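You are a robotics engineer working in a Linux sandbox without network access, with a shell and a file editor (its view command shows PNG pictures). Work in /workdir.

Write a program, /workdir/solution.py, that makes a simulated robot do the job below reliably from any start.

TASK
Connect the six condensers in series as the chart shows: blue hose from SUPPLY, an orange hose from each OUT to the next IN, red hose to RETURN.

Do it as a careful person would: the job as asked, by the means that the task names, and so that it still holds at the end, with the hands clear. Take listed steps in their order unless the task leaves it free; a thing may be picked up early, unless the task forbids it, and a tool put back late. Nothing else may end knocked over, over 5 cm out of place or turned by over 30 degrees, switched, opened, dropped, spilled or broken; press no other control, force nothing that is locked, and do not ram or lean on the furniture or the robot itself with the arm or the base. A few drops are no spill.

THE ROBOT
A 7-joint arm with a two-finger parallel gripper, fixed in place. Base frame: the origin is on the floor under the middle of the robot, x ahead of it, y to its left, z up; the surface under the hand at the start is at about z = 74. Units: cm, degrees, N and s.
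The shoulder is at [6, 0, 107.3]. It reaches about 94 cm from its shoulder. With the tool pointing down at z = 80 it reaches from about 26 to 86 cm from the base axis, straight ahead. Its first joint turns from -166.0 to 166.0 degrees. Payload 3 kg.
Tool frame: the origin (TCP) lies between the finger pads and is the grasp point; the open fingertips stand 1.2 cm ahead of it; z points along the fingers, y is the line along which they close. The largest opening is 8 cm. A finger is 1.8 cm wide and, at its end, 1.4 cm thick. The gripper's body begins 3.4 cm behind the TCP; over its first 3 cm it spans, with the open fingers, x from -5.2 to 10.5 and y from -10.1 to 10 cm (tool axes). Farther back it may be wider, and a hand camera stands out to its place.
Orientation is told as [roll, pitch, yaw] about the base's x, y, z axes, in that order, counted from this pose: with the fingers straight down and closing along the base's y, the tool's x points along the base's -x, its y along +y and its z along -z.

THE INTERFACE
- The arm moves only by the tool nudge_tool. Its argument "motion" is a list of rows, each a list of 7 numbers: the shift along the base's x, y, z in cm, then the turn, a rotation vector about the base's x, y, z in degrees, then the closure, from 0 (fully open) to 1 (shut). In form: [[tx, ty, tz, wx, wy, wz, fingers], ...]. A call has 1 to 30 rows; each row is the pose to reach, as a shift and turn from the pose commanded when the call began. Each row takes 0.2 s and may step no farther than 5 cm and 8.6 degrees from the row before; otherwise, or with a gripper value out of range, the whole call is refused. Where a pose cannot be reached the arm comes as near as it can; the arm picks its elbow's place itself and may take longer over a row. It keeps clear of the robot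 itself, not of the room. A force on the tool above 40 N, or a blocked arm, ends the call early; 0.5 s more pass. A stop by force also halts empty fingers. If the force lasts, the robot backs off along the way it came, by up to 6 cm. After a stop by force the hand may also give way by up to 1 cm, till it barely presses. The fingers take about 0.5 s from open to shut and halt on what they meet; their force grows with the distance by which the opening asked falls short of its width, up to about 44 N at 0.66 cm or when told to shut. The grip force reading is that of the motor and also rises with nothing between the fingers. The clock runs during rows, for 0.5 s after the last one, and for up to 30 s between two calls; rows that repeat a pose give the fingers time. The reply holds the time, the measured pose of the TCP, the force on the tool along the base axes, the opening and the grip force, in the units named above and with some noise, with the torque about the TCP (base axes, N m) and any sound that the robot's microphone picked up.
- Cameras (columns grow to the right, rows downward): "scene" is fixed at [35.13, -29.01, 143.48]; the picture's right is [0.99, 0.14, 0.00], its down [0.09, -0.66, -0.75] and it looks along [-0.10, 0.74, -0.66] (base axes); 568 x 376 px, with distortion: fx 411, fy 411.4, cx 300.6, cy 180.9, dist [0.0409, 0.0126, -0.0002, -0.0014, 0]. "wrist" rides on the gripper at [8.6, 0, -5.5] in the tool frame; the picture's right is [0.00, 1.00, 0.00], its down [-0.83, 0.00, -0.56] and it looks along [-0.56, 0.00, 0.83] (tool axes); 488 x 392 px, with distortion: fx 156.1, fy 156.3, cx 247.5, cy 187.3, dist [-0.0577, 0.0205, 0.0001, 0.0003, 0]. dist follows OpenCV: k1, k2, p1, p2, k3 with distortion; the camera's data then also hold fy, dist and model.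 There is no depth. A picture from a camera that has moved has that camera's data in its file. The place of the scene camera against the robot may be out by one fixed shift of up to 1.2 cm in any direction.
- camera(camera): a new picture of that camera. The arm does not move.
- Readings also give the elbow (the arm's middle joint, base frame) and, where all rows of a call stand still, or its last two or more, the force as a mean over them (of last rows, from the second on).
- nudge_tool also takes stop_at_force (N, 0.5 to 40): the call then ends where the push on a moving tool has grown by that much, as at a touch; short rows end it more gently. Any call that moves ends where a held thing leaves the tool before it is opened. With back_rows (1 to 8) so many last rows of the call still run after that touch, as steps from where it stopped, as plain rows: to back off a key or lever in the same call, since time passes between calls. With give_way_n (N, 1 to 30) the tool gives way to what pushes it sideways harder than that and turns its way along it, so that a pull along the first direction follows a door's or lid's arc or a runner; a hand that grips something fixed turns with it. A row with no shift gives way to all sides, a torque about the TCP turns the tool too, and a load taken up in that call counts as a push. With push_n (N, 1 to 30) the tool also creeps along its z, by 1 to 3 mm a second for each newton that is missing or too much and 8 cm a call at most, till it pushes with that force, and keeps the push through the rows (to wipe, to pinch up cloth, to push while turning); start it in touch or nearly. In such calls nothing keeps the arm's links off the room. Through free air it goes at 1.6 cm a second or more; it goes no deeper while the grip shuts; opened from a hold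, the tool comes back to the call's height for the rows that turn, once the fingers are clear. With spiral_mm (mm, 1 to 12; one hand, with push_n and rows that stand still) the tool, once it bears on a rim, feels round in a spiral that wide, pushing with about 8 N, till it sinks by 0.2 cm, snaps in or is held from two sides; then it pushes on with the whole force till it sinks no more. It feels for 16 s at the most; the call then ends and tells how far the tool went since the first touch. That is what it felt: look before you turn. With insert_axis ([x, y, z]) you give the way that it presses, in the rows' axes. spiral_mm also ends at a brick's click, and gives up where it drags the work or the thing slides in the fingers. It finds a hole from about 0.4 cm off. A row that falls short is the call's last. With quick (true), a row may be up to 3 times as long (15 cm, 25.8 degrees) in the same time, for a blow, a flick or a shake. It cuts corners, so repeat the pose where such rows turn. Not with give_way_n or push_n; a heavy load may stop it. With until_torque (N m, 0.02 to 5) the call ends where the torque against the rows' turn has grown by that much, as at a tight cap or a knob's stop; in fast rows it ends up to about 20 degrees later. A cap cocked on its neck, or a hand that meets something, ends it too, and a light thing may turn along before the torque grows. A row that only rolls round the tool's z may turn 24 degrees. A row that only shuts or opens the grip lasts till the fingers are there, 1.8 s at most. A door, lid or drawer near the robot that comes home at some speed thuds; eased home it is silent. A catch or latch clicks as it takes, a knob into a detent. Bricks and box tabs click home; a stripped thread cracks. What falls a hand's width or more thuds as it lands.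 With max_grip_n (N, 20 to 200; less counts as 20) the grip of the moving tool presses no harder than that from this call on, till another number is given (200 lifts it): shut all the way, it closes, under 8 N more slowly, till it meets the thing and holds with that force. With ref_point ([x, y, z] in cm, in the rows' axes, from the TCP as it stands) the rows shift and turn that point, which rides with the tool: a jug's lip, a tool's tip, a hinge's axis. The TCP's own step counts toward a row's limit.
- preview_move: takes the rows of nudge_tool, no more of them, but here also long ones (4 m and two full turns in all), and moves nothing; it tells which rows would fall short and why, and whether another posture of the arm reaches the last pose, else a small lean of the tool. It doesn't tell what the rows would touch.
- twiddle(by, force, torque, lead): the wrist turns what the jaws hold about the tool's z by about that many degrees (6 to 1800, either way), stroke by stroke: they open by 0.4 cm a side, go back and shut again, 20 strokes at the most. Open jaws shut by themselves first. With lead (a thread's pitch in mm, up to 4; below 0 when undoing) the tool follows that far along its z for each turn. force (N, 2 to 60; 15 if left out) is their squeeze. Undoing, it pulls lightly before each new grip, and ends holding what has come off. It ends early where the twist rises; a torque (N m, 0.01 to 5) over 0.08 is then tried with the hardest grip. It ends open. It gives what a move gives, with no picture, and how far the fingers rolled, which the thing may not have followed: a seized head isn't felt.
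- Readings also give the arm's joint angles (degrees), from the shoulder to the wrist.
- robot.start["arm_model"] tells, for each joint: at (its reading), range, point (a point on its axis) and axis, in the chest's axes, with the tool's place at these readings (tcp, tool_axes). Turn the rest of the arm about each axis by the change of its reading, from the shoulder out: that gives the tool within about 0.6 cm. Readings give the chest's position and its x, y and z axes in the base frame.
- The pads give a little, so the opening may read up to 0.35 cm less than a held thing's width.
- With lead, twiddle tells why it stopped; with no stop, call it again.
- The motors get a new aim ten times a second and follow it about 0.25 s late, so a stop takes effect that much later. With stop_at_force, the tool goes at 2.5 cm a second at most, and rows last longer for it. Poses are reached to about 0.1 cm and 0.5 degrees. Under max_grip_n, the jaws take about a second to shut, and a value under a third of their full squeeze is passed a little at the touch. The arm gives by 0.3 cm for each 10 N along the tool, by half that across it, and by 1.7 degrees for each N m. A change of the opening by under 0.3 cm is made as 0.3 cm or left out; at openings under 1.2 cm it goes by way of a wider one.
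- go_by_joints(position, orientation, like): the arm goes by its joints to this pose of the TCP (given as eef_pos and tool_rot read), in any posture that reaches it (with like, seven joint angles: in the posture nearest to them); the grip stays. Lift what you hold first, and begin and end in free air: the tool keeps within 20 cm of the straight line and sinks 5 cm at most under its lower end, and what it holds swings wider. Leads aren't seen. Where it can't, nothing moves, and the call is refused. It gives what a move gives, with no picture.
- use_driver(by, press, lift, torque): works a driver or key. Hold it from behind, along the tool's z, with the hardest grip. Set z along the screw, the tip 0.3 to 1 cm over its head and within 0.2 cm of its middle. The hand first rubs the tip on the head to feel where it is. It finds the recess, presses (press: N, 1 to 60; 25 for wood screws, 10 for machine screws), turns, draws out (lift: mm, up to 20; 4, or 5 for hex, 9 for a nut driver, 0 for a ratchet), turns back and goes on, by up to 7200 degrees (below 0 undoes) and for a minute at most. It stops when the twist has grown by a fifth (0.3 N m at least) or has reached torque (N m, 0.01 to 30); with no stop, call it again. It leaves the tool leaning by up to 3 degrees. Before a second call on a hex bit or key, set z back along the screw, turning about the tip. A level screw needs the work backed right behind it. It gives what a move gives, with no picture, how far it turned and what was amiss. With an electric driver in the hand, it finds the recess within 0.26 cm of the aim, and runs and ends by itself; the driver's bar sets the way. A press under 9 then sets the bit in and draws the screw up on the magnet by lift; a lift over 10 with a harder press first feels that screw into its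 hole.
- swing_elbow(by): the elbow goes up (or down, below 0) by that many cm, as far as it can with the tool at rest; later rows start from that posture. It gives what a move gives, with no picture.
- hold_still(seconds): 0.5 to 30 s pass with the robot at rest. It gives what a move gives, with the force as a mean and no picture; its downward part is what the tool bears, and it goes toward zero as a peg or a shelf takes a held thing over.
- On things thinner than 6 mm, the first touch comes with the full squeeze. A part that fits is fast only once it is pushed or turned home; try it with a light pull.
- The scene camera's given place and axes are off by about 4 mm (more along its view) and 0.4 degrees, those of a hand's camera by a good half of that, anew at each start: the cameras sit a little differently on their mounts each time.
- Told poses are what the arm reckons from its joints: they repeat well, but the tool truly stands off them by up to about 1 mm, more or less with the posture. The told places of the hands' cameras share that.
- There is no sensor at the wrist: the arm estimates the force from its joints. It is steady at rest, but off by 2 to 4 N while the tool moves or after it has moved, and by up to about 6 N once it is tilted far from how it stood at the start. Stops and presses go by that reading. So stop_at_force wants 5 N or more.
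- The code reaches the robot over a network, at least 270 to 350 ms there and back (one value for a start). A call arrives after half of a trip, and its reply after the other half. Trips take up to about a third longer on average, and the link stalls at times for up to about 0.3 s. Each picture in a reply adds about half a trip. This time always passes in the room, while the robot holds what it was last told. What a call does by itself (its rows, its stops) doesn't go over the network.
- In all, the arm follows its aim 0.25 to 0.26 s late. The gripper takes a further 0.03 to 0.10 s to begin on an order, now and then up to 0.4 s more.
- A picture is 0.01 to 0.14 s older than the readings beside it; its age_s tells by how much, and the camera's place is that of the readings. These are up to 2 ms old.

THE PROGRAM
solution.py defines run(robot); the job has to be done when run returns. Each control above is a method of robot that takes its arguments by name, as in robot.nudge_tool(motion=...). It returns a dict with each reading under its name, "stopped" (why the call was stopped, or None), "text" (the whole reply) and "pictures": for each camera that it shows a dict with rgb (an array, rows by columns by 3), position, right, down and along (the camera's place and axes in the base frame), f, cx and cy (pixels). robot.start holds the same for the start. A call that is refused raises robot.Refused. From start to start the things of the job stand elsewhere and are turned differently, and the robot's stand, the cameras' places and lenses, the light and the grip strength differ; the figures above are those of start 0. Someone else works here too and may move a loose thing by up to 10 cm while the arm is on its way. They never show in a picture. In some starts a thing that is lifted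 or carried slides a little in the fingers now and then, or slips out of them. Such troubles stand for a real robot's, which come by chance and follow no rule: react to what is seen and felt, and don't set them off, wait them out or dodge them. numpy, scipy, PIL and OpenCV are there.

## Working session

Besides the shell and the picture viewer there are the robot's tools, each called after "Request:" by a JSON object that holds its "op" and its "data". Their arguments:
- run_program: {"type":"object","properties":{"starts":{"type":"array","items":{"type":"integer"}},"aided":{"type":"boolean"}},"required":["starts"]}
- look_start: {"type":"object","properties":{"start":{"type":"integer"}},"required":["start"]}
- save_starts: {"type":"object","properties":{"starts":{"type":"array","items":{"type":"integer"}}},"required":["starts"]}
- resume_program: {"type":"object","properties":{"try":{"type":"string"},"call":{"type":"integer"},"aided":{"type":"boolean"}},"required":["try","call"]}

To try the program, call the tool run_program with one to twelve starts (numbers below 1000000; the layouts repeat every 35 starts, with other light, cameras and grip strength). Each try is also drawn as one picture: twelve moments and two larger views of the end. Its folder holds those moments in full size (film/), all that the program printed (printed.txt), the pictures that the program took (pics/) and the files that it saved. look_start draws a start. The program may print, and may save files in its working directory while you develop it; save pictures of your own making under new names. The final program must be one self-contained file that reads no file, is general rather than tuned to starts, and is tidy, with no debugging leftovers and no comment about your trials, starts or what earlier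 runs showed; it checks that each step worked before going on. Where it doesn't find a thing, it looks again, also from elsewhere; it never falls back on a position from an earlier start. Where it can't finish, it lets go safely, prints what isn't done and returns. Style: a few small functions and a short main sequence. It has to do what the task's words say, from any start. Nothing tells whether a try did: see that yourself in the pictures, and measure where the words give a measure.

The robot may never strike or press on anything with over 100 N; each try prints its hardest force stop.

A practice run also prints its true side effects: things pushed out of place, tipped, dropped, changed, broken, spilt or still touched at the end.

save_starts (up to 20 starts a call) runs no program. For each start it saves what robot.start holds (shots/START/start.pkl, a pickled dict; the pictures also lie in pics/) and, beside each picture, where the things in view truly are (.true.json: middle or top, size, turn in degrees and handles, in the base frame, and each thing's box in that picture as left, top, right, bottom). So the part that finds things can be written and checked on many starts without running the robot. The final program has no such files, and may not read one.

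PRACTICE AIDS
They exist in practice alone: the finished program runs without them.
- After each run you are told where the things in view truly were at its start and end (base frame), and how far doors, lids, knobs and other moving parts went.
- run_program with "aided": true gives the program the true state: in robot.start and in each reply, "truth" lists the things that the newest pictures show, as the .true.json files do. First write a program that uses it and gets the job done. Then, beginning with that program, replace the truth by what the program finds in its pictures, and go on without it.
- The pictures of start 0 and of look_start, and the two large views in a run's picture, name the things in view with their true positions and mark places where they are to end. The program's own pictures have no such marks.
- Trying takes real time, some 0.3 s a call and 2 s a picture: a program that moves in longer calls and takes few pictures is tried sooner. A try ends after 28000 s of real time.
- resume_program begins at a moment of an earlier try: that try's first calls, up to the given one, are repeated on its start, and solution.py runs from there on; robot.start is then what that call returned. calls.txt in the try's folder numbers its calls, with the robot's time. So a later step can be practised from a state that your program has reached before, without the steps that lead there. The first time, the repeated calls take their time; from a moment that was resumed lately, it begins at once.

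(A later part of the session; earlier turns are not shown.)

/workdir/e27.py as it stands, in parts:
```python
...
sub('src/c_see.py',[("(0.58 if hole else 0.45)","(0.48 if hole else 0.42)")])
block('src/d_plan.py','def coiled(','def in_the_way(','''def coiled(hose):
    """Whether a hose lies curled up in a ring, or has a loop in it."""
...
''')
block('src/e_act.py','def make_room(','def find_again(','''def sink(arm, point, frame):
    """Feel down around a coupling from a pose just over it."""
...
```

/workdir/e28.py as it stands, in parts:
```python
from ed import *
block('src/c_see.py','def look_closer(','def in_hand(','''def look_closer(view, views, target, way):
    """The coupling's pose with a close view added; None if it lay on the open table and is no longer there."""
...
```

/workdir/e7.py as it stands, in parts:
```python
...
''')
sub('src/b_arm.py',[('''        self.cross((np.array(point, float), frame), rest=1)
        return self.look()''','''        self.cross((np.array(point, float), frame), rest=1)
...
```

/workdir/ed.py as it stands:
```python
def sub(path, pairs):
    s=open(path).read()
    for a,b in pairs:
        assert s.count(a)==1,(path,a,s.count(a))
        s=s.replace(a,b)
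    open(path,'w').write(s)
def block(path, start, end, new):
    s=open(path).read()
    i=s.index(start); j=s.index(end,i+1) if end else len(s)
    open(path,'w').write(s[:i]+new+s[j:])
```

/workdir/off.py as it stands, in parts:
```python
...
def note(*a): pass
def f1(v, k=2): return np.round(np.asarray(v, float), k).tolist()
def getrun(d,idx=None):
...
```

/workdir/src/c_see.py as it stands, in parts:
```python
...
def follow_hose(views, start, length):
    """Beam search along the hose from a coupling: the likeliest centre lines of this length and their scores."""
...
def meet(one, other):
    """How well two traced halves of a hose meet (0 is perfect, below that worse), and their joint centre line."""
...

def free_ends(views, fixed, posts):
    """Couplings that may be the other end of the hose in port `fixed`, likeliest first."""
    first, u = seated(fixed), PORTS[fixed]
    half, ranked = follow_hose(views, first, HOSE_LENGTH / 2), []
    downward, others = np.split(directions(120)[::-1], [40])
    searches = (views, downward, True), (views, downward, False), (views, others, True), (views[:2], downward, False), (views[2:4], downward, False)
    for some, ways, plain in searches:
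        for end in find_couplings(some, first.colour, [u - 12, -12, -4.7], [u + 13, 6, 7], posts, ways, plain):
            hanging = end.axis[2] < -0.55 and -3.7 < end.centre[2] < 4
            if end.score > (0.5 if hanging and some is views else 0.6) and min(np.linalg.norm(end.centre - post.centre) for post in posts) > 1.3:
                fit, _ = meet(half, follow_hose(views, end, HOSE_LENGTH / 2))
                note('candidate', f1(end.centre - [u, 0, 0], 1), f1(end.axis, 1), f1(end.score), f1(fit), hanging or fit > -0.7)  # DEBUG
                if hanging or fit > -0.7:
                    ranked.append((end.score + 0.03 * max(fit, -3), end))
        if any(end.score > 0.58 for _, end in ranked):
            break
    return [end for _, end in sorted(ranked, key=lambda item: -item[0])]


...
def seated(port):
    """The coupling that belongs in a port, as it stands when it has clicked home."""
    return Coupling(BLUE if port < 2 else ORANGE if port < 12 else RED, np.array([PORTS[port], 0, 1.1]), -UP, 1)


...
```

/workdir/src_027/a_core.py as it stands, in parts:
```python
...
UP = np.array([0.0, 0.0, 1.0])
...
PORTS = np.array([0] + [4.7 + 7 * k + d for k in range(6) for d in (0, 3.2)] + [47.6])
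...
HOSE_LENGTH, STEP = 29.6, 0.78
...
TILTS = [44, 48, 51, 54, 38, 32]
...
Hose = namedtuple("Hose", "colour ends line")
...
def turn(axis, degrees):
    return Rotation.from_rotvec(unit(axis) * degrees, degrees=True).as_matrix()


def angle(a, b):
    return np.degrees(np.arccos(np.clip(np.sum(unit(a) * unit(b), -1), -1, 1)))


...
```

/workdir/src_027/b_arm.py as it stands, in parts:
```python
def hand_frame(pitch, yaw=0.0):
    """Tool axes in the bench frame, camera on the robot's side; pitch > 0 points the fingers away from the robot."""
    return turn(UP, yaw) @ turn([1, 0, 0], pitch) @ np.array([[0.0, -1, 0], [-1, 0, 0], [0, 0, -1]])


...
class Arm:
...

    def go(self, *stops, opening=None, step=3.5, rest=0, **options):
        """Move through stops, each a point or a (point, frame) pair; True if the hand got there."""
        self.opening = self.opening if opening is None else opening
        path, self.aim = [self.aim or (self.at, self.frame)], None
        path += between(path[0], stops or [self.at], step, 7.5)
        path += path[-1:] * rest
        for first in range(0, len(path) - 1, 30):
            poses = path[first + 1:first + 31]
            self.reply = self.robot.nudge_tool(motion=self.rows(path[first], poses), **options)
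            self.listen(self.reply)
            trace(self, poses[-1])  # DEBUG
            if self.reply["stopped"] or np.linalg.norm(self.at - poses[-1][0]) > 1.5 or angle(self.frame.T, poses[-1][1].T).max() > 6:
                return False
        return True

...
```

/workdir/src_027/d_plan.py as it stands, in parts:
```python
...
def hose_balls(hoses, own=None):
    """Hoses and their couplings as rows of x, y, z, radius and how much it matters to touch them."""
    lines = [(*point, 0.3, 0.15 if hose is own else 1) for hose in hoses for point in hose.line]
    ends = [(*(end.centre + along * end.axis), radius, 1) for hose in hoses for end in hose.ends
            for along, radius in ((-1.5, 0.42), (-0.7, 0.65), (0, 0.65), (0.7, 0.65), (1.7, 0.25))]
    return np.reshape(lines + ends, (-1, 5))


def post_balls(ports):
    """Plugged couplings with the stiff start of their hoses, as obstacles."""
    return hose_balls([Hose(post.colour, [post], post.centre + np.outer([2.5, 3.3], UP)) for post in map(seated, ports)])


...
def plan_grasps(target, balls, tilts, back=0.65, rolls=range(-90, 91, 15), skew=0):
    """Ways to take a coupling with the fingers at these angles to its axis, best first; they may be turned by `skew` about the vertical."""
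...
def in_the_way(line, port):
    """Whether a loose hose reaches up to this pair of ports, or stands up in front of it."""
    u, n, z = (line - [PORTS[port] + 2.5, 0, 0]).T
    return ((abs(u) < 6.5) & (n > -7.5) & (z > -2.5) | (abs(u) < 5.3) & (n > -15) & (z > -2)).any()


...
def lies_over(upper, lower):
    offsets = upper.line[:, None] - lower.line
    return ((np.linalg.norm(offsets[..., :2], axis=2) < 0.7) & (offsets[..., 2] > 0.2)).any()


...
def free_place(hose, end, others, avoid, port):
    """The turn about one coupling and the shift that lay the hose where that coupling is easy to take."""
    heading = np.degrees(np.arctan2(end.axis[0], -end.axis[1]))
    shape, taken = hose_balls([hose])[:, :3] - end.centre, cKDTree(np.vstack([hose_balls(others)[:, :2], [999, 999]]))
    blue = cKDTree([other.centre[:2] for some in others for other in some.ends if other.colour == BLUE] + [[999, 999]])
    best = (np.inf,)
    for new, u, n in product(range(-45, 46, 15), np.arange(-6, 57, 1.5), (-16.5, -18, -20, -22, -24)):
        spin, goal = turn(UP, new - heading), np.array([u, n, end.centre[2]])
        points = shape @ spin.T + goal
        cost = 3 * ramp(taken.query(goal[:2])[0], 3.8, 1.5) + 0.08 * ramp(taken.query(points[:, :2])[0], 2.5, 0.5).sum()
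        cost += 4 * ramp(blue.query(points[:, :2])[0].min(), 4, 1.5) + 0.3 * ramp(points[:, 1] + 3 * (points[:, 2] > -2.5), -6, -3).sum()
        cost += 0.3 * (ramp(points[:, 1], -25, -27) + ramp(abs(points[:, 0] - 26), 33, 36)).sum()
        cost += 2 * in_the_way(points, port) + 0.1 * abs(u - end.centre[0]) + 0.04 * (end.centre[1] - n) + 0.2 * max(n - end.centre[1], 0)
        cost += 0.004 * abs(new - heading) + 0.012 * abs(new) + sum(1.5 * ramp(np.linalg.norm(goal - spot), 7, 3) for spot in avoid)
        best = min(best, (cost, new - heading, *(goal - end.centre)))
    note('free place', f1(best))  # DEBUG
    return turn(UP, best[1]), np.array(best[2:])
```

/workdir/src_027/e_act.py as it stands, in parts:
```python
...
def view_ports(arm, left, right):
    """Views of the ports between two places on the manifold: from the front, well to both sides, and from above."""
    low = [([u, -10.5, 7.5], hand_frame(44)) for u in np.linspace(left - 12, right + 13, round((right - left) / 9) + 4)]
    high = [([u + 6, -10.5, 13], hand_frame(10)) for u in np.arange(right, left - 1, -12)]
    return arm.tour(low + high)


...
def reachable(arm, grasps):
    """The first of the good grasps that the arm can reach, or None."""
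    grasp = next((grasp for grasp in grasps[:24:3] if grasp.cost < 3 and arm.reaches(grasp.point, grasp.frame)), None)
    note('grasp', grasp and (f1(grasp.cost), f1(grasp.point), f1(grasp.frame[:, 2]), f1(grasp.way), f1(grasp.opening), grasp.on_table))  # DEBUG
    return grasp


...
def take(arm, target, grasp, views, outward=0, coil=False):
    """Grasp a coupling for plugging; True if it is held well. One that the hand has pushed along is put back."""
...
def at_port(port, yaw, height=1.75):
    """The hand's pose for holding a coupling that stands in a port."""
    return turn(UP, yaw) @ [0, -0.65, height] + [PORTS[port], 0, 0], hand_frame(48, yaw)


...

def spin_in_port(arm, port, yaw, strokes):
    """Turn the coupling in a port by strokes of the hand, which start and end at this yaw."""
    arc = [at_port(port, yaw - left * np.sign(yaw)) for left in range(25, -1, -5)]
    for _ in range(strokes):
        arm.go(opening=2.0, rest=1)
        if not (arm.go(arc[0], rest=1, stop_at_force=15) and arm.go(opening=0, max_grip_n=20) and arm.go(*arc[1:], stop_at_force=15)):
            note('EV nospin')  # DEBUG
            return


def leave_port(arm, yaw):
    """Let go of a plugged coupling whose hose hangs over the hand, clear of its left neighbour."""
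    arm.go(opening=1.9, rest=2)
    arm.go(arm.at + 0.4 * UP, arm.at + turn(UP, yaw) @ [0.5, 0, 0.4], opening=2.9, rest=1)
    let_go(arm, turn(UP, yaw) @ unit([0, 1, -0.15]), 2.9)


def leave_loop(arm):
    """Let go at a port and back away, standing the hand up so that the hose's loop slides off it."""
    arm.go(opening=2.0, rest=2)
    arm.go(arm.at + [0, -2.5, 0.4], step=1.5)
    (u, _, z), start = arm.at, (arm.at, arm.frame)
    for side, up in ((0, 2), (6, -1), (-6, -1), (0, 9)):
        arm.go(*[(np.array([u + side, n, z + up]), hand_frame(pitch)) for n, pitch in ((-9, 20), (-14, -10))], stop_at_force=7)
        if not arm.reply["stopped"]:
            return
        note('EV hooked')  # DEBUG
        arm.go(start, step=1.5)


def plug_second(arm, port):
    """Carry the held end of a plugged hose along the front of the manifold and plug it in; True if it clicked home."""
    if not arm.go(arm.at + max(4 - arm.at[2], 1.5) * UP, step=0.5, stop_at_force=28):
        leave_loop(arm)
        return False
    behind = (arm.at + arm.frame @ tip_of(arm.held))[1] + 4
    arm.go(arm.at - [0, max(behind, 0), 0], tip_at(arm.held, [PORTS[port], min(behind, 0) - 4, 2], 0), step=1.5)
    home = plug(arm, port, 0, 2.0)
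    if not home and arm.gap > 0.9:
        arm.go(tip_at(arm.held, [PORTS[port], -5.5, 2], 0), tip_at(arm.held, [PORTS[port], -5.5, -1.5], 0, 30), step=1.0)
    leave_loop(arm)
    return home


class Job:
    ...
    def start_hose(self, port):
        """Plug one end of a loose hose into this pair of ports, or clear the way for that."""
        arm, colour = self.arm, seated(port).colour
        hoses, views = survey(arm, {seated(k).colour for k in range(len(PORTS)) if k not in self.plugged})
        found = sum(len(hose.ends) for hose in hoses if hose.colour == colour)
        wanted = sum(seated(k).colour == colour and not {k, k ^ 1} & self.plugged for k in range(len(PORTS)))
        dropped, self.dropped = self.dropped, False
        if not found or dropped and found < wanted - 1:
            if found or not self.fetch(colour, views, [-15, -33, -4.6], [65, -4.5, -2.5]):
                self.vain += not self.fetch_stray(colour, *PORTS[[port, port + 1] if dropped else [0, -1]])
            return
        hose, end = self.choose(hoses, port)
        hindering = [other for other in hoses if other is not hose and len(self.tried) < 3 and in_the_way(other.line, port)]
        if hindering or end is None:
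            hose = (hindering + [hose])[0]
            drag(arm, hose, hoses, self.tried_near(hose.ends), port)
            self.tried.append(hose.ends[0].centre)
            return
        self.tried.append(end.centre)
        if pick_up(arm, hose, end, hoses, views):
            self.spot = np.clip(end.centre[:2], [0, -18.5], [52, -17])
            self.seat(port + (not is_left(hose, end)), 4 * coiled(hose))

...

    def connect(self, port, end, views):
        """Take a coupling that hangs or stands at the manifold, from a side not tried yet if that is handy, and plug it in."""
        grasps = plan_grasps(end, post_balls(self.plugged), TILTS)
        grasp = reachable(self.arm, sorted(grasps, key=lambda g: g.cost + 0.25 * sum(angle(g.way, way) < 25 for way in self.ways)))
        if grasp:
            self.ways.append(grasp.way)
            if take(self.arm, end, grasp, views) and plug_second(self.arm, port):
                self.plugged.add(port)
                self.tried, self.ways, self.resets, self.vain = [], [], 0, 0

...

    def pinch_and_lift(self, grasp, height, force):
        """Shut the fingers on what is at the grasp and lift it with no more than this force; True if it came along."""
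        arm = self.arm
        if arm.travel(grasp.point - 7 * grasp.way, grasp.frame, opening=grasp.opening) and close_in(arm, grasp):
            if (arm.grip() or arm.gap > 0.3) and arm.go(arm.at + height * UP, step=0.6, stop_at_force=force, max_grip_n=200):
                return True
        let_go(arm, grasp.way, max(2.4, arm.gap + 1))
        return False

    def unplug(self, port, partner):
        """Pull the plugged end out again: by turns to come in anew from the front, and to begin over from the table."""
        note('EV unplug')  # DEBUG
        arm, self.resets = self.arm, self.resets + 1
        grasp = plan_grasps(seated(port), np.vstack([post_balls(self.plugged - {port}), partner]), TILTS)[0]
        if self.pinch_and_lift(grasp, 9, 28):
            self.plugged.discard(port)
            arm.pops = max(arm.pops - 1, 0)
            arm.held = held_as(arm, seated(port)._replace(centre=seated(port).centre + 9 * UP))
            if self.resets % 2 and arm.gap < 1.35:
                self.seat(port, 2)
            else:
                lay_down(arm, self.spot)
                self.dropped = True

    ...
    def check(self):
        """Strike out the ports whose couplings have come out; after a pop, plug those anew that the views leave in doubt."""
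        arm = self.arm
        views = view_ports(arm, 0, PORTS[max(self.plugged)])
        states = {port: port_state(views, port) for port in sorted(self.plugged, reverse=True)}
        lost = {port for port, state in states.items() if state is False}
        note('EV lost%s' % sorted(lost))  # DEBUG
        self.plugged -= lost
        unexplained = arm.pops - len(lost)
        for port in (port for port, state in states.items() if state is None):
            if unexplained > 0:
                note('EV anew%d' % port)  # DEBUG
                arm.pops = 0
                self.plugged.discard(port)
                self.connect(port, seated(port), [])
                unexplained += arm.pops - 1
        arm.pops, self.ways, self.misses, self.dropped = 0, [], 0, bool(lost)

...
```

```bash
cd /workdir; cat > e29.py <<'E'
from ed import *
sub('src/b_arm.py',[("def go(self, *stops, opening=None, step=3.5, rest=0, **options):","def go(self, *stops, opening=None, step=3.5, swivel=7.5, rest=0, **options):"),
("stops or [self.at], step, 7.5)","stops or [self.at], step, swivel)")])
sub('src/c_see.py',[
('''def free_ends(views, fixed, posts):
    """Couplings that may be the other end of the hose in port `fixed`, likeliest first."""''','''def hanging_hose(views, fixed, posts):
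    """The hose in port `fixed` with the coupling that is likeliest its free end; without ends if none is seen."""'''),
("half, ranked = follow_hose(views, first, HOSE_LENGTH / 2), []","half, ranked = follow_hose(views, first, HOSE_LENGTH / 2), [(0, Hose(first.colour, [], []))]"),
("hanging = end.axis[2] < -0.55 and -3.7 < end.centre[2] < 4","hanging = end.axis[2] < -0.55 and -3.7 < end.centre[2] < 4 and end.centre[1] > -8"),
("fit, _ = meet(half,","fit, line = meet(half,"),
("max(fit, -3), end))","max(fit, -3), Hose(end.colour, [end], line)))"),
("if any(end.score > 0.58 for _, end in ranked):","if any(end.score > 0.58 for _, hose in ranked for end in hose.ends):"),
("    return [end for _, end in sorted(ranked, key=lambda item: -item[0])]","    return max(ranked, key=lambda item: item[0])[1]"),
])
sub('src/d_plan.py',[("cost += 2 * in_the_way(points, port)","cost += 5 * in_the_way(points, port)")])
block('src/e_act.py','def spin_in_port(','def plug_second(','''def spin_in_port(arm, port, yaw, strokes):
    """Turn the coupling in a port by slow strokes of the hand, which start and end at this yaw."""
    slowly = dict(step=0.15, swivel=1.2, stop_at_force=18)
    for _ in range(strokes):
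        arm.go(opening=2.0, rest=1)
        if not (arm.go(at_port(port, yaw - 25 * np.sign(yaw)), rest=1, **slowly) and arm.go(opening=0, max_grip_n=20)
                and arm.go(at_port(port, yaw), **slowly)):
            note('EV nospin')  # DEBUG
            return


def leave_port(arm, yaw=0, side=0):
    """Let go at a port and back away, standing the hand up so that the hose slides off it; a step to `side` sheds a hanging end."""
    arm.go(opening=1.9, rest=2)
    if side:
        arm.go(arm.at + 0.4 * UP, arm.at + turn(UP, yaw) @ [0.5, 0, 0.4], opening=2.9, rest=1)
    arm.go(arm.at + turn(UP, yaw) @ [0, -2.7, 0.4], step=1.5)
    (u, n, z), start = arm.at, (arm.at, arm.frame)
    for aside, up in ((4 * side, 2), (6, -1), (-6, -1), (0, 9)):
        away = [(np.array([u + aside, -9, z + up]), hand_frame(20, yaw)), (np.array([u + aside, -14, z + up]), hand_frame(-10))]
        arm.go(np.array([u + aside, n - 1, z]), *away, stop_at_force=7)
        if not arm.reply["stopped"]:
            return
        note('EV hooked')  # DEBUG
        arm.go(start, step=1.5)


''')
s=open('src/e_act.py').read().replace('leave_loop(arm)','leave_port(arm)'); open('src/e_act.py','w').write(s)
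sub('src/e_act.py',[
("[PORTS[port], 0, 0], hand_frame(48, yaw)","[PORTS[port], 0, 0], hand_frame(45, yaw)"),
("            leave_port(arm, yaw)\n","            leave_port(arm, yaw, np.sign(yaw))\n"),
('''        hindering = [other for other in hoses if other is not hose and len(self.tried) < 3 and in_the_way(other.line, port)]
''','''        hindering = [other for other in hoses if other is not hose and len(self.tried) < 4
                     and (in_the_way(other.line, port) or end and lies_over(other, hose))]
'''),
])
block('src/e_act.py','    def connect(','    def pinch_and_lift(','''    def fresh_grasp(self, end, posts, hose):
        """A grasp for a coupling at the manifold, clear of these ports and of its hose, and from a side not tried yet if that is handy."""
        grasps = plan_grasps(end, np.vstack([post_balls(posts), hose_balls([hose], hose)]), TILTS)
        grasp = reachable(self.arm, sorted(grasps, key=lambda g: g.cost + 0.25 * sum(angle(g.way, way) < 25 for way in self.ways)))
        self.ways += [grasp.way] if grasp else []
        return grasp

    def connect(self, port, hose, views):
        """Take a hose's end that hangs or stands at the manifold, and plug it in."""
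        grasp = self.fresh_grasp(hose.ends[0], self.plugged, hose)
        if grasp and take(self.arm, hose.ends[0], grasp, views) and plug_second(self.arm, port):
            self.plugged.add(port)
            self.tried, self.ways, self.resets, self.vain = [], [], 0, 0

    def finish_hose(self, port):
        """Plug the free end of the hose in the pair's other port into this one, or else pull that hose out again."""
        middle = PORTS[[port, port ^ 1]].mean() + self.misses
        views = view_ports(self.arm, middle, middle)
        hose = hanging_hose(views, port ^ 1, [seated(k) for k in self.plugged])
        if hose.ends:
            self.connect(port, hose, views)
        self.misses += 1 if self.ways else 2
        if port not in self.plugged and self.misses > 2 and not self.arm.pops:
            self.unplug(port ^ 1, hose)

''')
sub('src/e_act.py',[
("def unplug(self, port, partner):","def unplug(self, port, hose):"),
('''        grasp = plan_grasps(seated(port), np.vstack([post_balls(self.plugged - {port}), partner]), TILTS)[0]
        if self.pinch_and_lift(grasp, 9, 28):''','''        grasp = self.fresh_grasp(seated(port), self.plugged - {port}, hose)
        if grasp and self.pinch_and_lift(grasp, 9, 28):'''),
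("self.connect(port, seated(port), [])","self.connect(port, Hose(seated(port).colour, [seated(port)], []), [])"),
])
E
python3 e29.py && sh mk.sh; grep -n "resets" src/e_act.py; cat > t38.py <<'E'
from off import *
import re
from multiprocessing import Pool
def job(a):
    run,s,i,fixed=a
    L,bench,view=getrun(f'runs/{run}_start{s}')
    views=[view(k) for k in range(i-5,i)]
    pl=[k for k in range(fixed&~1)]+[fixed]
    h=hanging_hose(views,fixed,[seated(k) for k in pl])
    if not h.ends: return a,None
    g0=plan_grasps(h.ends[0],post_balls(pl),TILTS); g1=plan_grasps(h.ends[0],np.vstack([post_balls(pl),hose_balls([h],h)]),TILTS)
    u=plan_grasps(seated(fixed),np.vstack([post_balls(pl[:-1]),hose_balls([h],h)]),TILTS)
    return a,f1(h.ends[0].centre-[PORTS[fixed],0,0],1),[(f1(g[0].cost),f1(g[0].way,1),f1(g[0].opening,1)) for g in (g0,g1,u) if g]
if __name__=='__main__':
    with Pool(2) as p:
        for r in p.imap(job,[('027',44,192,11),('027',10,182,11),('027',10,191,11),('027',14,191,11),('026',47,149,11),('026',36,179,11),('026',92,108,9),('026',92,204,11),('026',90,221,11),('027',44,50,2),('027',44,90,4),('027',44,113,7),('027',7,118,9),('027',14,101,3)]): print(r)
E
time python3 t38.py
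```

```text
375:        self.ways, self.misses, self.resets, self.dropped, self.vain = [], 0, 0, False, 0
392:                doubt += 2 * left if coiled(hose) else 0.4 * (left == self.resets // 2 % 2)
451:            self.tried, self.ways, self.resets, self.vain = [], [], 0, 0
476:        arm, self.resets = self.arm, self.resets + 1
482:            if self.resets % 2 and arm.gap < 1.35:
(('027', 44, 192, 11), [-2.5, -3.4, 1.9], [(0.43, [0.7, 0.6, -0.4], 2.6), (1.03, [0.7, 0.6, -0.4], 2.6), (1.93, [0.5, 0.9, 0.0], 2.6)])
(('027', 10, 182, 11), [-1.6, -4.3, -1.3], [(0.59, [-0.1, 1.0, 0.0], 2.6), (1.19, [-0.1, 1.0, 0.0], 2.6), (0.7, [0.0, 1.0, 0.0], 2.6)])
(('027', 10, 191, 11), [-3.4, -4.2, 0.1], [(0.19, [0.1, 1.0, 0.0], 2.6), (0.58, [0.6, 0.8, 0.0], 2.6), (0.81, [-0.3, 1.0, 0.0], 2.6)])
(('027', 14, 191, 11), [-0.9, -4.2, 0.2], [(0.0, [0.0, 1.0, 0.0], 2.6), (0.0, [0.0, 1.0, 0.0], 2.6), (0.48, [0.3, 1.0, 0.0], 2.6)])
(('026', 47, 149, 11), [1.1, -5.2, 0.4], [(0.0, [0.0, 1.0, -0.1], 2.6), (0.63, [0.0, 1.0, -0.1], 2.6), (0.97, [0.0, 1.0, 0.0], 2.6)])
(('026', 36, 179, 11), [1.3, -4.2, -1.6], [(0.58, [0.0, 1.0, 0.0], 2.9), (0.62, [0.0, 1.0, 0.0], 2.9), (0.61, [0.0, 1.0, 0.0], 2.6)])
(('026', 92, 108, 9), [0.6, -4.1, -1.4], [(0.22, [-0.1, 1.0, -0.0], 2.6), (0.22, [-0.1, 1.0, -0.0], 2.6), (0.55, [0.3, 1.0, 0.0], 2.6)])
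(('026', 92, 204, 11), [0.2, -4.4, -0.3], [(0.52, [0.2, 1.0, 0.0], 2.6), (0.59, [0.2, 1.0, 0.0], 2.6), (0.98, [0.0, 1.0, 0.0], 2.6)])
(('026', 90, 221, 11), [1.3, -4.1, -0.6], [(0.36, [0.5, 0.7, -0.6], 2.6), (0.45, [0.5, 0.7, -0.6], 2.6), (0.16, [0.3, 1.0, 0.0], 2.6)])
(('027', 44, 50, 2), [3.1, -4.2, -1.6], [(0.12, [0.1, 1.0, -0.2], 2.6), (0.12, [0.1, 1.0, -0.2], 2.6), (0.67, [0.0, 1.0, 0.0], 2.4)])
(('027', 44, 90, 4), [5.0, -4.5, -2.8], [(0.06, [0.0, 1.0, -0.2], 2.6), (0.06, [0.0, 1.0, -0.2], 2.6), (0.62, [-0.3, 1.0, 0.0], 2.4)])
(('027', 44, 113, 7), [-4.0, -4.2, -1.2], [(0.12, [-0.1, 1.0, -0.2], 2.6), (0.12, [-0.1, 1.0, -0.2], 2.6), (0.04, [-0.3, 1.0, 0.0], 2.6)])
(('027', 7, 118, 9), [-4.0, -4.3, -1.8], [(0.12, [-0.1, 1.0, -0.2], 2.6), (0.12, [-0.1, 1.0, -0.2], 2.6), (0.04, [-0.3, 1.0, 0.0], 2.6)])
(('027', 14, 101, 3), [-7.0, -4.8, -2.8], [(0.0, [-0.0, 1.0, -0.2], 2.6), (0.14, [-0.0, 1.0, -0.2], 2.6), (0.28, [0.3, 1.0, 0.0], 2.6)])
real	1m8.661s
user	2m12.254s
sys	0m1.266s
```

```bash
cd /workdir && wc -l src/*.py && cat src/a_core.py src/b_arm.py
```

```text
  238 src/a_core.py
  166 src/b_arm.py
  271 src/c_see.py
  151 src/d_plan.py
  557 src/e_act.py
   30 src/z_debug.py
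 1413 total
"""Connect six condensers in series: blue hose, five orange hoses, red hose."""
from collections import namedtuple
from contextlib import suppress
from itertools import combinations, product

import cv2
import numpy as np
from scipy.optimize import least_squares
from scipy.spatial import cKDTree
from scipy.spatial.transform import Rotation

UP = np.array([0.0, 0.0, 1.0])
TOOL_DOWN = np.diag([-1.0, 1.0, -1.0])
TABLE = 74.0
PORT_HEIGHT = 4.8
PORTS = np.array([0] + [4.7 + 7 * k + d for k in range(6) for d in (0, 3.2)] + [47.6])
PORT_NAMES = ["SUPPLY", *(f"{side} {k}" for k in range(1, 7) for side in ("IN", "OUT")), "RETURN"]
HOSE_LENGTH, STEP = 29.6, 0.78
LYING = 0.65 - PORT_HEIGHT
MANIFOLD = np.array([[-3, -3.1, -PORT_HEIGHT], [50.7, 2, 0]])
# Boxes that the hand keeps out of: manifold, table, base plate, condenser rack, chart, the neighbours' things.
SOLIDS = np.array([MANIFOLD, [[-99, -99, -99], [99, 99, -PORT_HEIGHT]], [[-3.5, -3.6, -9], [51.2, 12, -2.9]],
                   [[-3, 6, -9], [51, 14, 9.8]], [[-9, 16, -9], [60, 40, 35]],
                   [[-99, -24, -9], [-13.5, 0, -0.6]], [[-99, -30, -9], [-21, 40, 6]], [[73, -12, -9], [99, 40, 12]]])
POSTS = np.array([[[-0.6, -0.3, 0], [48.2, 0.3, 2.5]]])
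TILTS = [44, 48, 51, 54, 38, 32]
# Ways to come at a coupling under its own coil: turn about the vertical, tilts, hold behind its middle, forward slope.
STYLES = [(0, [62], 0.75, 0), (33, [56], 0.9, 0), (0, [48, 54], 0.65, 0.3), (-25, [62], 0.7, 0), (30, [48, 54], 0.5, 0), (20, [64], 0.6, 0.2)]
# Places at which to feel for a port, around the expected one.
POKES = np.array([(0, 0), (0, -0.3), (0, 0.3), (0.15, 0), (0, 0.6), (0, -0.6), (0, 0.9), (0, 1.2), (0, -0.9), (-0.3, 0)])
# What a pixel shows: a hose colour, white, anything but the hand, anything but the hand or an orange hose.
ORANGE, RED, BLUE, WHITE, CLEAR, UNCOVERED = range(6)
HUES = {ORANGE: (61, 17), RED: (4, 22), BLUE: (-124, 18)}

# Points on a coupling: distance from the sleeve's middle toward the tip, radius, degrees from the camera's side.
FACES = np.array([(s, 0.65, a) for s in (-0.75, 0, 0.75) for a in (-42, 0, 42)] + [(-1.55, 0.42, 0), (-2.3, 0.3, 0), (-2.8, 0, 0)])
SIDES = np.array([(s, r, a) for s, r in ((-0.8, 0.65), (-0.3, 0.65), (0.3, 0.65), (0.8, 0.65), (-1.55, 0.42), (1.6, 0.22), (-2.3, 0.3))
                  for a in (-90, 90)])
RIMS = np.array([(s, 0.65, a) for s in (1.1, -1.1) for a in (-50, 50)] + [(-1.9, 0.3, 0)])
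SLEEVE = np.array([(s, 0.62, a) for a in (-35, 0, 35) for s in np.linspace(-0.8, 0.8, 5)])
CUE_WEIGHTS = np.r_[[1] * 9, 2, 2, 1.5, [1] * 8, [0.5] * 6, [1.5] * 5]
# Its exact outline: flanks (distance, offset across), steps (the same, outer and inner radius), the round tip.
FLANKS = np.array([(s, side * r) for side in (-1, 1) for s, r in (
    (-1.7, 0.41), (-1.37, 0.46), (-0.8, 0.605), (-0.4, 0.605), (0.3, 0.605), (0.6, 0.605), (0.9, 0.605), (1.35, 0.27), (1.65, 0.27))])
STEPS = np.array([(s, side * x, outer, inner) for side in (-1, 1) for s, outer, inner, offsets in (
    (1.07, 0.605, 0.27, (0.08, 0.4, 0.5)), (-1.07, 0.605, 0.5, (0.11, 0.33, 0.54)), (-1.93, 0.37, 0.3, (0.07, 0.2))) for x in offsets])
TIP = np.array([(np.sin(a), np.cos(a)) for a in np.radians([-45, -15, 15, 45])])

Coupling = namedtuple("Coupling", "colour centre axis score")
Hose = namedtuple("Hose", "colour ends line")
Grasp = namedtuple("Grasp", "cost point frame way opening on_table")


def unit(v):
    v = np.asarray(v, float)
    return v / np.maximum(np.linalg.norm(v, axis=-1, keepdims=True), 1e-9)


def ramp(x, zero, one):
    return np.clip((x - zero) / (one - zero), 0, 1)


def turn(axis, degrees):
    return Rotation.from_rotvec(unit(axis) * degrees, degrees=True).as_matrix()


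def angle(a, b):
    return np.degrees(np.arccos(np.clip(np.sum(unit(a) * unit(b), -1), -1, 1)))


class Bench:
    """The manifold's frame: x along the ports from SUPPLY, y toward the condensers, z up from their faces."""

    def __init__(self, origin, yaw):
        self.origin, self.yaw, self.axes = np.array(origin, float), yaw, turn(UP, yaw)

    def to_base(self, points):
        return np.asarray(points) @ self.axes.T + self.origin

    def from_base(self, points):
        return (np.asarray(points) - self.origin) @ self.axes


class View:
    """A picture with its camera; `mount` corrects the told place, `bench` sets the frame."""

    def __init__(self, picture, bench=None, mount=np.zeros(6)):
        self.picture = picture
        self.rgb = cv2.GaussianBlur(picture["rgb"].astype(np.float32), (0, 0), 0.5)
        self.log = np.log(picture["rgb"].astype(np.float32) + 10)
        tint = self.log[:300] - self.log[:300].mean(2, keepdims=True)
        self.log -= np.median(tint.reshape(-1, 3), 0)
        self.place(bench, mount)
        r, g, b = cv2.split(cv2.GaussianBlur(self.log, (0, 0), 0.5))
        hue, strength = np.degrees(np.arctan2(g - b, r - g)), np.hypot(g - b, r - g)
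        paints = [ramp(strength, 0.2, 0.55) * ramp(abs(hue - mid), span, span - 7) for mid, span in HUES.values()]
        white = ramp(strength, 0.35, 0.15) * ramp(g - np.median(g[:300]), -0.7, -0.1)
        self.paint = np.dstack(paints + [white, np.ones_like(g), 1 - 0.85 * paints[ORANGE]]).astype(np.float32)

    def hide_hand(self, at, frame, gap):
        """Mark the part of the picture that the gripper covers."""
        clear = np.ones(self.log.shape[:2], np.uint8)
        parts = [[(x, y, z) for x in (-3, 2.7) for y in (-10, -5, 0, 5, 10) for z in (-3.4, -4)]]
        for side in (-1, 1):
            parts.append([(x, side * (gap / 2 + y), z) for x in (-1.05, 1.05)
                          for y, z in ((-0.1, 1.3), (1.5, 1.3), (0.3, -3.4), (2.9, -2), (2.9, -3.4))])
        for part in parts:
            cv2.fillConvexPoly(clear, cv2.convexHull(self.pixels(at + np.array(part) @ frame.T).astype(np.int32)), 0)
        self.paint *= clear[..., None]
        return self

    def place(self, bench, mount):
        told = np.array([self.picture[k] for k in ("right", "down", "along")], float)
        self.axes = Rotation.from_rotvec(mount[3:], degrees=True).as_matrix() @ told
        self.eye = self.picture["position"] + mount[:3] @ told
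        if bench is not None:
            self.axes, self.eye = self.axes @ bench.axes, bench.from_base(self.eye)
        return self

    def pixels(self, points):
        p = self.picture
        k1, k2, p1, p2, k3 = p.get("dist", np.zeros(5))
        c = ((points - self.eye) @ self.axes.T).astype(points.dtype)
        depth = np.maximum(c[..., 2], 0.3 * np.hypot(c[..., 0], c[..., 1]) + 1e-6)
        x, y = c[..., 0] / depth, c[..., 1] / depth
        r = x * x + y * y
        gain = 1 + r * (k1 + r * (k2 + r * k3))
        return np.stack([p["f"] * (x * gain + 2 * p1 * x * y + p2 * (r + 2 * x * x)) + p["cx"],
                         p.get("fy", p["f"]) * (y * gain + p1 * (r + 2 * y * y) + 2 * p2 * x * y) + p["cy"]], -1)

    def sample(self, image, points):
        """The image's values where the points show; zero outside the picture."""
        at = self.pixels(points).astype(np.float32).reshape(-1, 2)
        rows = np.pad(at, ((0, 1024 - len(at) % 1024), (0, 0))).reshape(-1, 1024, 2)
        got = cv2.remap(image, rows, None, cv2.INTER_LINEAR)
        return got.reshape(-1, *image.shape[2:])[:len(at)].reshape(*points.shape[:-1], *image.shape[2:])


def plane(xs, ys, z):
    x, y = np.meshgrid(xs, ys)
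    return np.dstack([x, y, np.full(x.shape, float(z))])


def find_manifold(pictures):
    """Rough frame of the blue bar with its seven red ports, or None."""
    cells = np.arange(-100, 100, 0.4)
    top = plane(cells, cells, TABLE + PORT_HEIGHT)
    blue = red = 0
    for view in map(View, pictures):
        r, g, b = cv2.split(view.log)
        bluish = view.sample(np.clip((b - r) / 0.5, 0, 1), top)
        warm = view.sample(r - g, top)
        spots = cv2.GaussianBlur(warm, (0, 0), 1.2) - cv2.GaussianBlur(warm, (0, 0), 4)
        blue, red = np.maximum(blue, bluish), red + np.clip(spots / 0.3, -1, 1) * cv2.blur(bluish, (11, 11))
    x, y = np.meshgrid(*[np.arange(-75, 76) * 0.4] * 2)
    best = (0.0, None)
    for yaw in np.arange(-180, 180, 1.5):
        along, back = turn(UP, yaw).T[:2]
        u, n = x * along[0] + y * along[1], x * back[0] + y * back[1]
        bar = (abs(u) < 26.8) & (abs(n + 0.6) < 2.5)
        rim = (abs(u) < 30) & (abs(n + 0.6) < 7) & ~bar
        dots = np.hypot(abs(u[..., None] + PORTS[-1] / 2 - PORTS[[2, 4, 6, 8, 10, 12, 13]]).min(-1), n) < 0.6
        score = np.maximum(cv2.filter2D(blue, -1, bar / bar.sum() - rim / rim.sum()), 0)
        score *= cv2.filter2D(red, -1, dots / dots.sum()) * (top @ back > 30) * (np.hypot(*top.T[:2]).T < 95)
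        at = np.unravel_index(score.argmax(), score.shape)
        if score[at] > best[0]:
            best = (score[at], Bench(top[at] - PORTS[-1] / 2 * along, yaw))
    note('manifold score', best[0])  # DEBUG
    return best[1] if best[0] > 0.05 else None


def spot_port(view, port, reach):
    """The pixel at which a port's ring shows, sought within `reach` of its expected place, or None."""
    step = 0.05
    ring = np.hypot(*np.meshgrid(*[np.arange(-27, 28) * step] * 2))
    pattern = (ring < 1.06) * (1.0 if port % 2 == 0 and port or port == 13 else 0.6)
    pattern[(ring > 0.92) & (ring < 1.06)], pattern[ring < 0.28] = 1.1, 0
    cells = np.arange(-27 - int(reach / step), 28 + int(reach / step)) * step
    patch = view.sample(view.picture["rgb"][..., 0].astype(np.float32), plane(PORTS[port] + cells, cells, 0))
    match = cv2.matchTemplate(patch, cv2.GaussianBlur(pattern.astype(np.float32), (0, 0), 1.6), cv2.TM_CCOEFF_NORMED)
    i, j = np.unravel_index(match.argmax(), match.shape)
    if match[i, j] < 0.8 or patch.min() == 0 or not (0 < i < len(match) - 1 and 0 < j < len(match) - 1):
        return None
    peak = [(m[0] - m[2]) / (2 * (m[0] - 2 * m[1] + m[2]) - 1e-9) for m in (match[i, j - 1:j + 2], match[i - 1:i + 2, j])]
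    return view.pixels(np.array([PORTS[port] + cells[j + 27] + peak[0] * step, cells[i + 27] + peak[1] * step, 0]))


def sightings(views, reach):
    """The free ports that show near where they are expected, as (view, place, pixel)."""
    spots = [(view, np.array([u, 0, 0]), spot_port(view, port, reach)) for view in views
             for port, u in enumerate(PORTS) if np.linalg.norm([u, 0, 0] - view.eye) < 30]
    return [spot for spot in spots if spot[2] is not None]


def realigned(views, bench):
    """The manifold's frame, moved along if the port rings show that the manifold has shifted."""
    seen = sightings(views, 1.5)
    if len(seen) < 5:
        return bench
    middle = np.mean([place[0] for _, place, _ in seen])

    def misfit(x):
        errors = [view.pixels(place + [x[0], x[1] + x[2] * (place[0] - middle), 0]) - pixel for view, place, pixel in seen]
        return np.r_[np.ravel(errors), 30 * x[2]]

    fit = least_squares(misfit, np.zeros(3), loss="soft_l1", f_scale=0.5)
    along, back, slope = fit.x
    note('EV shift' if np.hypot(along, back) > 0.25 else 'shift', len(seen), f1([along, back, slope * 57]), f1(np.median(abs(fit.fun))))  # DEBUG
    if np.hypot(along, back) < 0.25 or np.median(abs(fit.fun)) > 0.5:
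        return bench
    return Bench(bench.to_base([along, back - slope * middle, 0]), bench.yaw + np.degrees(slope))


def mirror_column(views, point):
    """The picture column, near that of a point between the fingers, about which the fingers are symmetric."""
    column, row = views[-1].pixels(point).astype(int)
    edges = np.min([abs(np.diff(view.log[row:row + 30, column - 50:column + 51, 1])) for view in views], 0)
    return column - 49.5 + sum(np.convolve(line, line) for line in edges).argmax() / 2


def calibrate(views, bench, pads):
    """Fit the manifold's frame and the wrist camera's true mount to the port rings, and to the place between the pads."""
    x = np.r_[bench.origin, bench.yaw, np.zeros(6)]
    column = mirror_column([view.place(None, x[4:]) for view in views], pads)
    for reach in (1.5, 0.6, 0.3):
        seen = sightings([view.place(Bench(x[:3], x[3]), x[4:]) for view in views], reach)
        if len(seen) < 2 * len(views):
            return None

        def misfit(x):
            sideways = views[-1].place(None, x[4:]).pixels(pads)[0] - column
            for view in views:
                view.place(Bench(x[:3], x[3]), x[4:])
            return np.r_[np.ravel([view.pixels(place) - pixel for view, place, pixel in seen]), 1.2 * x[4:], 2 * sideways]

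        x = least_squares(misfit, x, loss="soft_l1", f_scale=0.5).x
    note('calib', len(seen), x.round(3).tolist(), 'rms', np.sqrt(np.mean(misfit(x)[:-7] ** 2)).round(3), misfit(x)[-1].round(2))  # DEBUG
    return Bench(x[:3], x[3]), x[4:]


def hand_frame(pitch, yaw=0.0):
    """Tool axes in the bench frame, camera on the robot's side; pitch > 0 points the fingers away from the robot."""
    return turn(UP, yaw) @ turn([1, 0, 0], pitch) @ np.array([[0.0, -1, 0], [-1, 0, 0], [0, 0, -1]])


def between(start, stops, step, swivel):
    """Poses from the start through the stops (points or (point, frame) pairs), at most these cm and degrees apart."""
    path = [start]
    for stop in stops:
        (p0, r0), (p1, r1) = path[-1], stop if isinstance(stop, tuple) else (stop, path[-1][1])
        spin = Rotation.from_matrix(r1 @ r0.T).as_rotvec()
        count = int(max(np.linalg.norm(p1 - p0) / step, np.degrees(np.linalg.norm(spin)) / swivel)) + 1
        path += [(p0 + (p1 - p0) * s, Rotation.from_rotvec(spin * s).as_matrix() @ r0) for s in np.arange(1, count + 1) / count]
    return path[1:]


class Joints:
    """The arm's kinematics in the base frame; `swing` is how far the elbow stands out to the left of straight up."""

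    def __init__(self, start):
        model, chest = start["arm_model"], np.array(start["chest position"])
        self.axes, self.points, self.zero = np.array(model["axis"]), model["point"] + chest, np.array(model["at"])
        self.tcp, self.tool, self.limits = model["tcp"] + chest, np.transpose(model["tool_axes"]), np.transpose(model["range"])

    def pose(self, angles):
        """The tool's place and axes, and the swing."""
        spin, shift, points = np.eye(3), np.zeros(3), []
        for axis, point, by in zip(self.axes, self.points, np.radians(angles - self.zero)):
            points.append(spin @ point + shift)
            spin = spin @ cv2.Rodrigues(axis * by)[0]
            shift = points[-1] - spin @ point
        (x, y, z), upper = unit(points[5] - points[1]), points[3] - points[1]
        swing = np.arctan2(upper @ [-y, x, 0], upper @ [-x * z, -y * z, 1 - z * z])
        return spin @ self.tcp + shift, spin @ self.tool, np.degrees(swing)

    def solve(self, point, frame, swing):
        """The joint angles for a pose."""
        def miss(angles):
            at, axes, out = self.pose(angles)
            return np.r_[at - point, 30 * cv2.Rodrigues(axes @ frame.T)[0][:, 0], 0.2 * (out - swing)]

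        bearing, heading = np.degrees(np.arctan2([point[1], -frame[1, 1]], [point[0] - self.points[0, 0], -frame[0, 1]]))
        side = swing / 60
        guess = [bearing + 70 * side, 55 * abs(side), -75 * side, 125, 60 * side, 70, bearing - heading - 90 - 42 * side]
        return np.clip(least_squares(miss, guess, method="lm", max_nfev=120).x, *self.limits)


class Arm:
    """The robot, driven in the bench frame."""

    def __init__(self, robot):
        self.robot, self.bench, self.mount, self.reply = robot, Bench([0, 0, 0], 0), np.zeros(6), robot.start
        self.opening, self.held, self.aim, self.clicks, self.pops = robot.start["finger_gap"], None, None, 0, 0
        self.joints = Joints(robot.start)

    @property
    def swing(self):
        """Where the elbow belongs: well out to one side, so that the wrist can tilt far enough over all the ports."""
        x, y, _ = self.bench.to_base([24, -14, 0])
        return 63 if y < 0.52 * x else -63

    @property
    def at(self):
        return self.bench.from_base(self.reply["eef_pos"])

    @property
    def frame(self):
        return self.bench.axes.T @ Rotation.from_euler("xyz", self.reply["tool_rot"], degrees=True).as_matrix() @ TOOL_DOWN

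    @property
    def gap(self):
        return self.reply["finger_gap"]

    def rows(self, start, poses):
        grip = float(np.clip(1 - self.opening / 8, 0, 1))
        return [[*map(float, self.bench.axes @ (p - start[0])),
                 *map(float, self.bench.axes @ Rotation.from_matrix(r @ start[1].T).as_rotvec(degrees=True)), grip] for p, r in poses]

    def go(self, *stops, opening=None, step=3.5, swivel=7.5, rest=0, **options):
        """Move through stops, each a point or a (point, frame) pair; True if the hand got there."""
        self.opening = self.opening if opening is None else opening
        path, self.aim = [self.aim or (self.at, self.frame)], None
        path += between(path[0], stops or [self.at], step, swivel)
        path += path[-1:] * rest
        for first in range(0, len(path) - 1, 30):
            poses = path[first + 1:first + 31]
            self.reply = self.robot.nudge_tool(motion=self.rows(path[first], poses), **options)
            self.listen(self.reply)
            trace(self, poses[-1])  # DEBUG
            if self.reply["stopped"] or np.linalg.norm(self.at - poses[-1][0]) > 1.5 or angle(self.frame.T, poses[-1][1].T).max() > 6:
                return False
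        return True

    def press(self, point, frame):
        """Aim slowly at a pose that something may be in the way of; False if the push became too hard."""
        free = self.go((point, frame), step=0.13, rest=2)
        self.aim = (point, frame) if free else None
        return free

    def grip(self):
        """Shut the fingers gently, and squeeze only if what they meet is as wide as a coupling; True if it is."""
        self.go(opening=0, max_grip_n=20)
        if 0.9 < self.gap < 1.45:
            self.go(max_grip_n=200)
        return 0.9 < self.gap < 1.35

    def listen(self, reply):
        """Count the clicks of couplings that go home and the pops of those that come out."""
        self.clicks += str(reply.get("heard")).count("snap")
        self.pops += str(reply.get("heard")).count("pop")

    def reaches(self, point, frame):
        reply = self.robot.preview_move(motion=self.rows((self.at, self.frame), [(point, frame)]))
        note('short', reply['text'][:190]) if "would fall short" in reply else None  # DEBUG
        return "would fall short" not in reply or "another posture of the arm reaches" in reply["text"]

    def set_elbow(self, point, frame, swing):
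        """Go to a pose nearby by the joints, with the elbow swung out this far."""
        place, axes = self.bench.to_base(point), self.bench.axes @ frame
        turned = Rotation.from_matrix(axes @ TOOL_DOWN).as_euler("xyz", degrees=True)
        with suppress(self.robot.Refused):
            self.reply = self.robot.go_by_joints(position=place.tolist(), orientation=turned.tolist(),
                                                 like=self.joints.solve(place, axes, swing).tolist())
            self.listen(self.reply)
        note('EV J%d>%d' % (swing, self.joints.pose(self.reply["joint angles"])[2]))  # DEBUG
        trace(self, (point, frame))  # DEBUG

    def cross(self, *stops, **options):
        """Move through free air in legs, and put the elbow back whenever it has strayed; False if something was in the way."""
        for pose in between((self.at, self.frame), stops, 22, 60):
            arrived = self.go(pose, **options)
            if self.reply["stopped"]:
                return False
            off = self.joints.pose(self.reply["joint angles"])[2] - self.swing
            if not arrived or abs(off) > 22:
                for rest in np.linspace(off, 0, int(abs(off) / 35) + 2)[1:]:
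                    self.set_elbow(*pose, self.swing + rest)
        return True

    def travel(self, point, frame, **options):
        """Go to a pose by way of the free air in front of the manifold; True if the hand got there."""
        point = np.array(point, float)
        lane = [np.array([p[0], min(p[1], -13), max(p[2], 12)]) for p in (self.at, point)]
        if np.linalg.norm(point - self.at) > 12 or angle(frame[:, 2], self.frame[:, 2]) > 40:
            self.cross(lane[0], (lane[1], frame), **options)
        return self.go((point, frame), **options)

    def look(self, hide_hand=True):
        shot = self.robot.camera(camera="wrist")
        self.listen(shot)
        keep(self, shot)  # DEBUG
        view = View(shot["pictures"]["wrist"], self.bench, self.mount)
        return view.hide_hand(self.at, self.frame, self.gap) if hide_hand else view

    def look_from(self, point, frame):
        self.cross((np.array(point, float), frame), rest=1)
        return self.look()

    def tour(self, stations):
        """Views from these poses; the bench frame follows the manifold if they show that it has shifted."""
        self.travel(*stations[0], opening=1.3)
        views = [self.look_from(*station) for station in stations]
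        self.bench = realigned(views, self.bench)
        return [view.place(self.bench, self.mount) for view in views]
```

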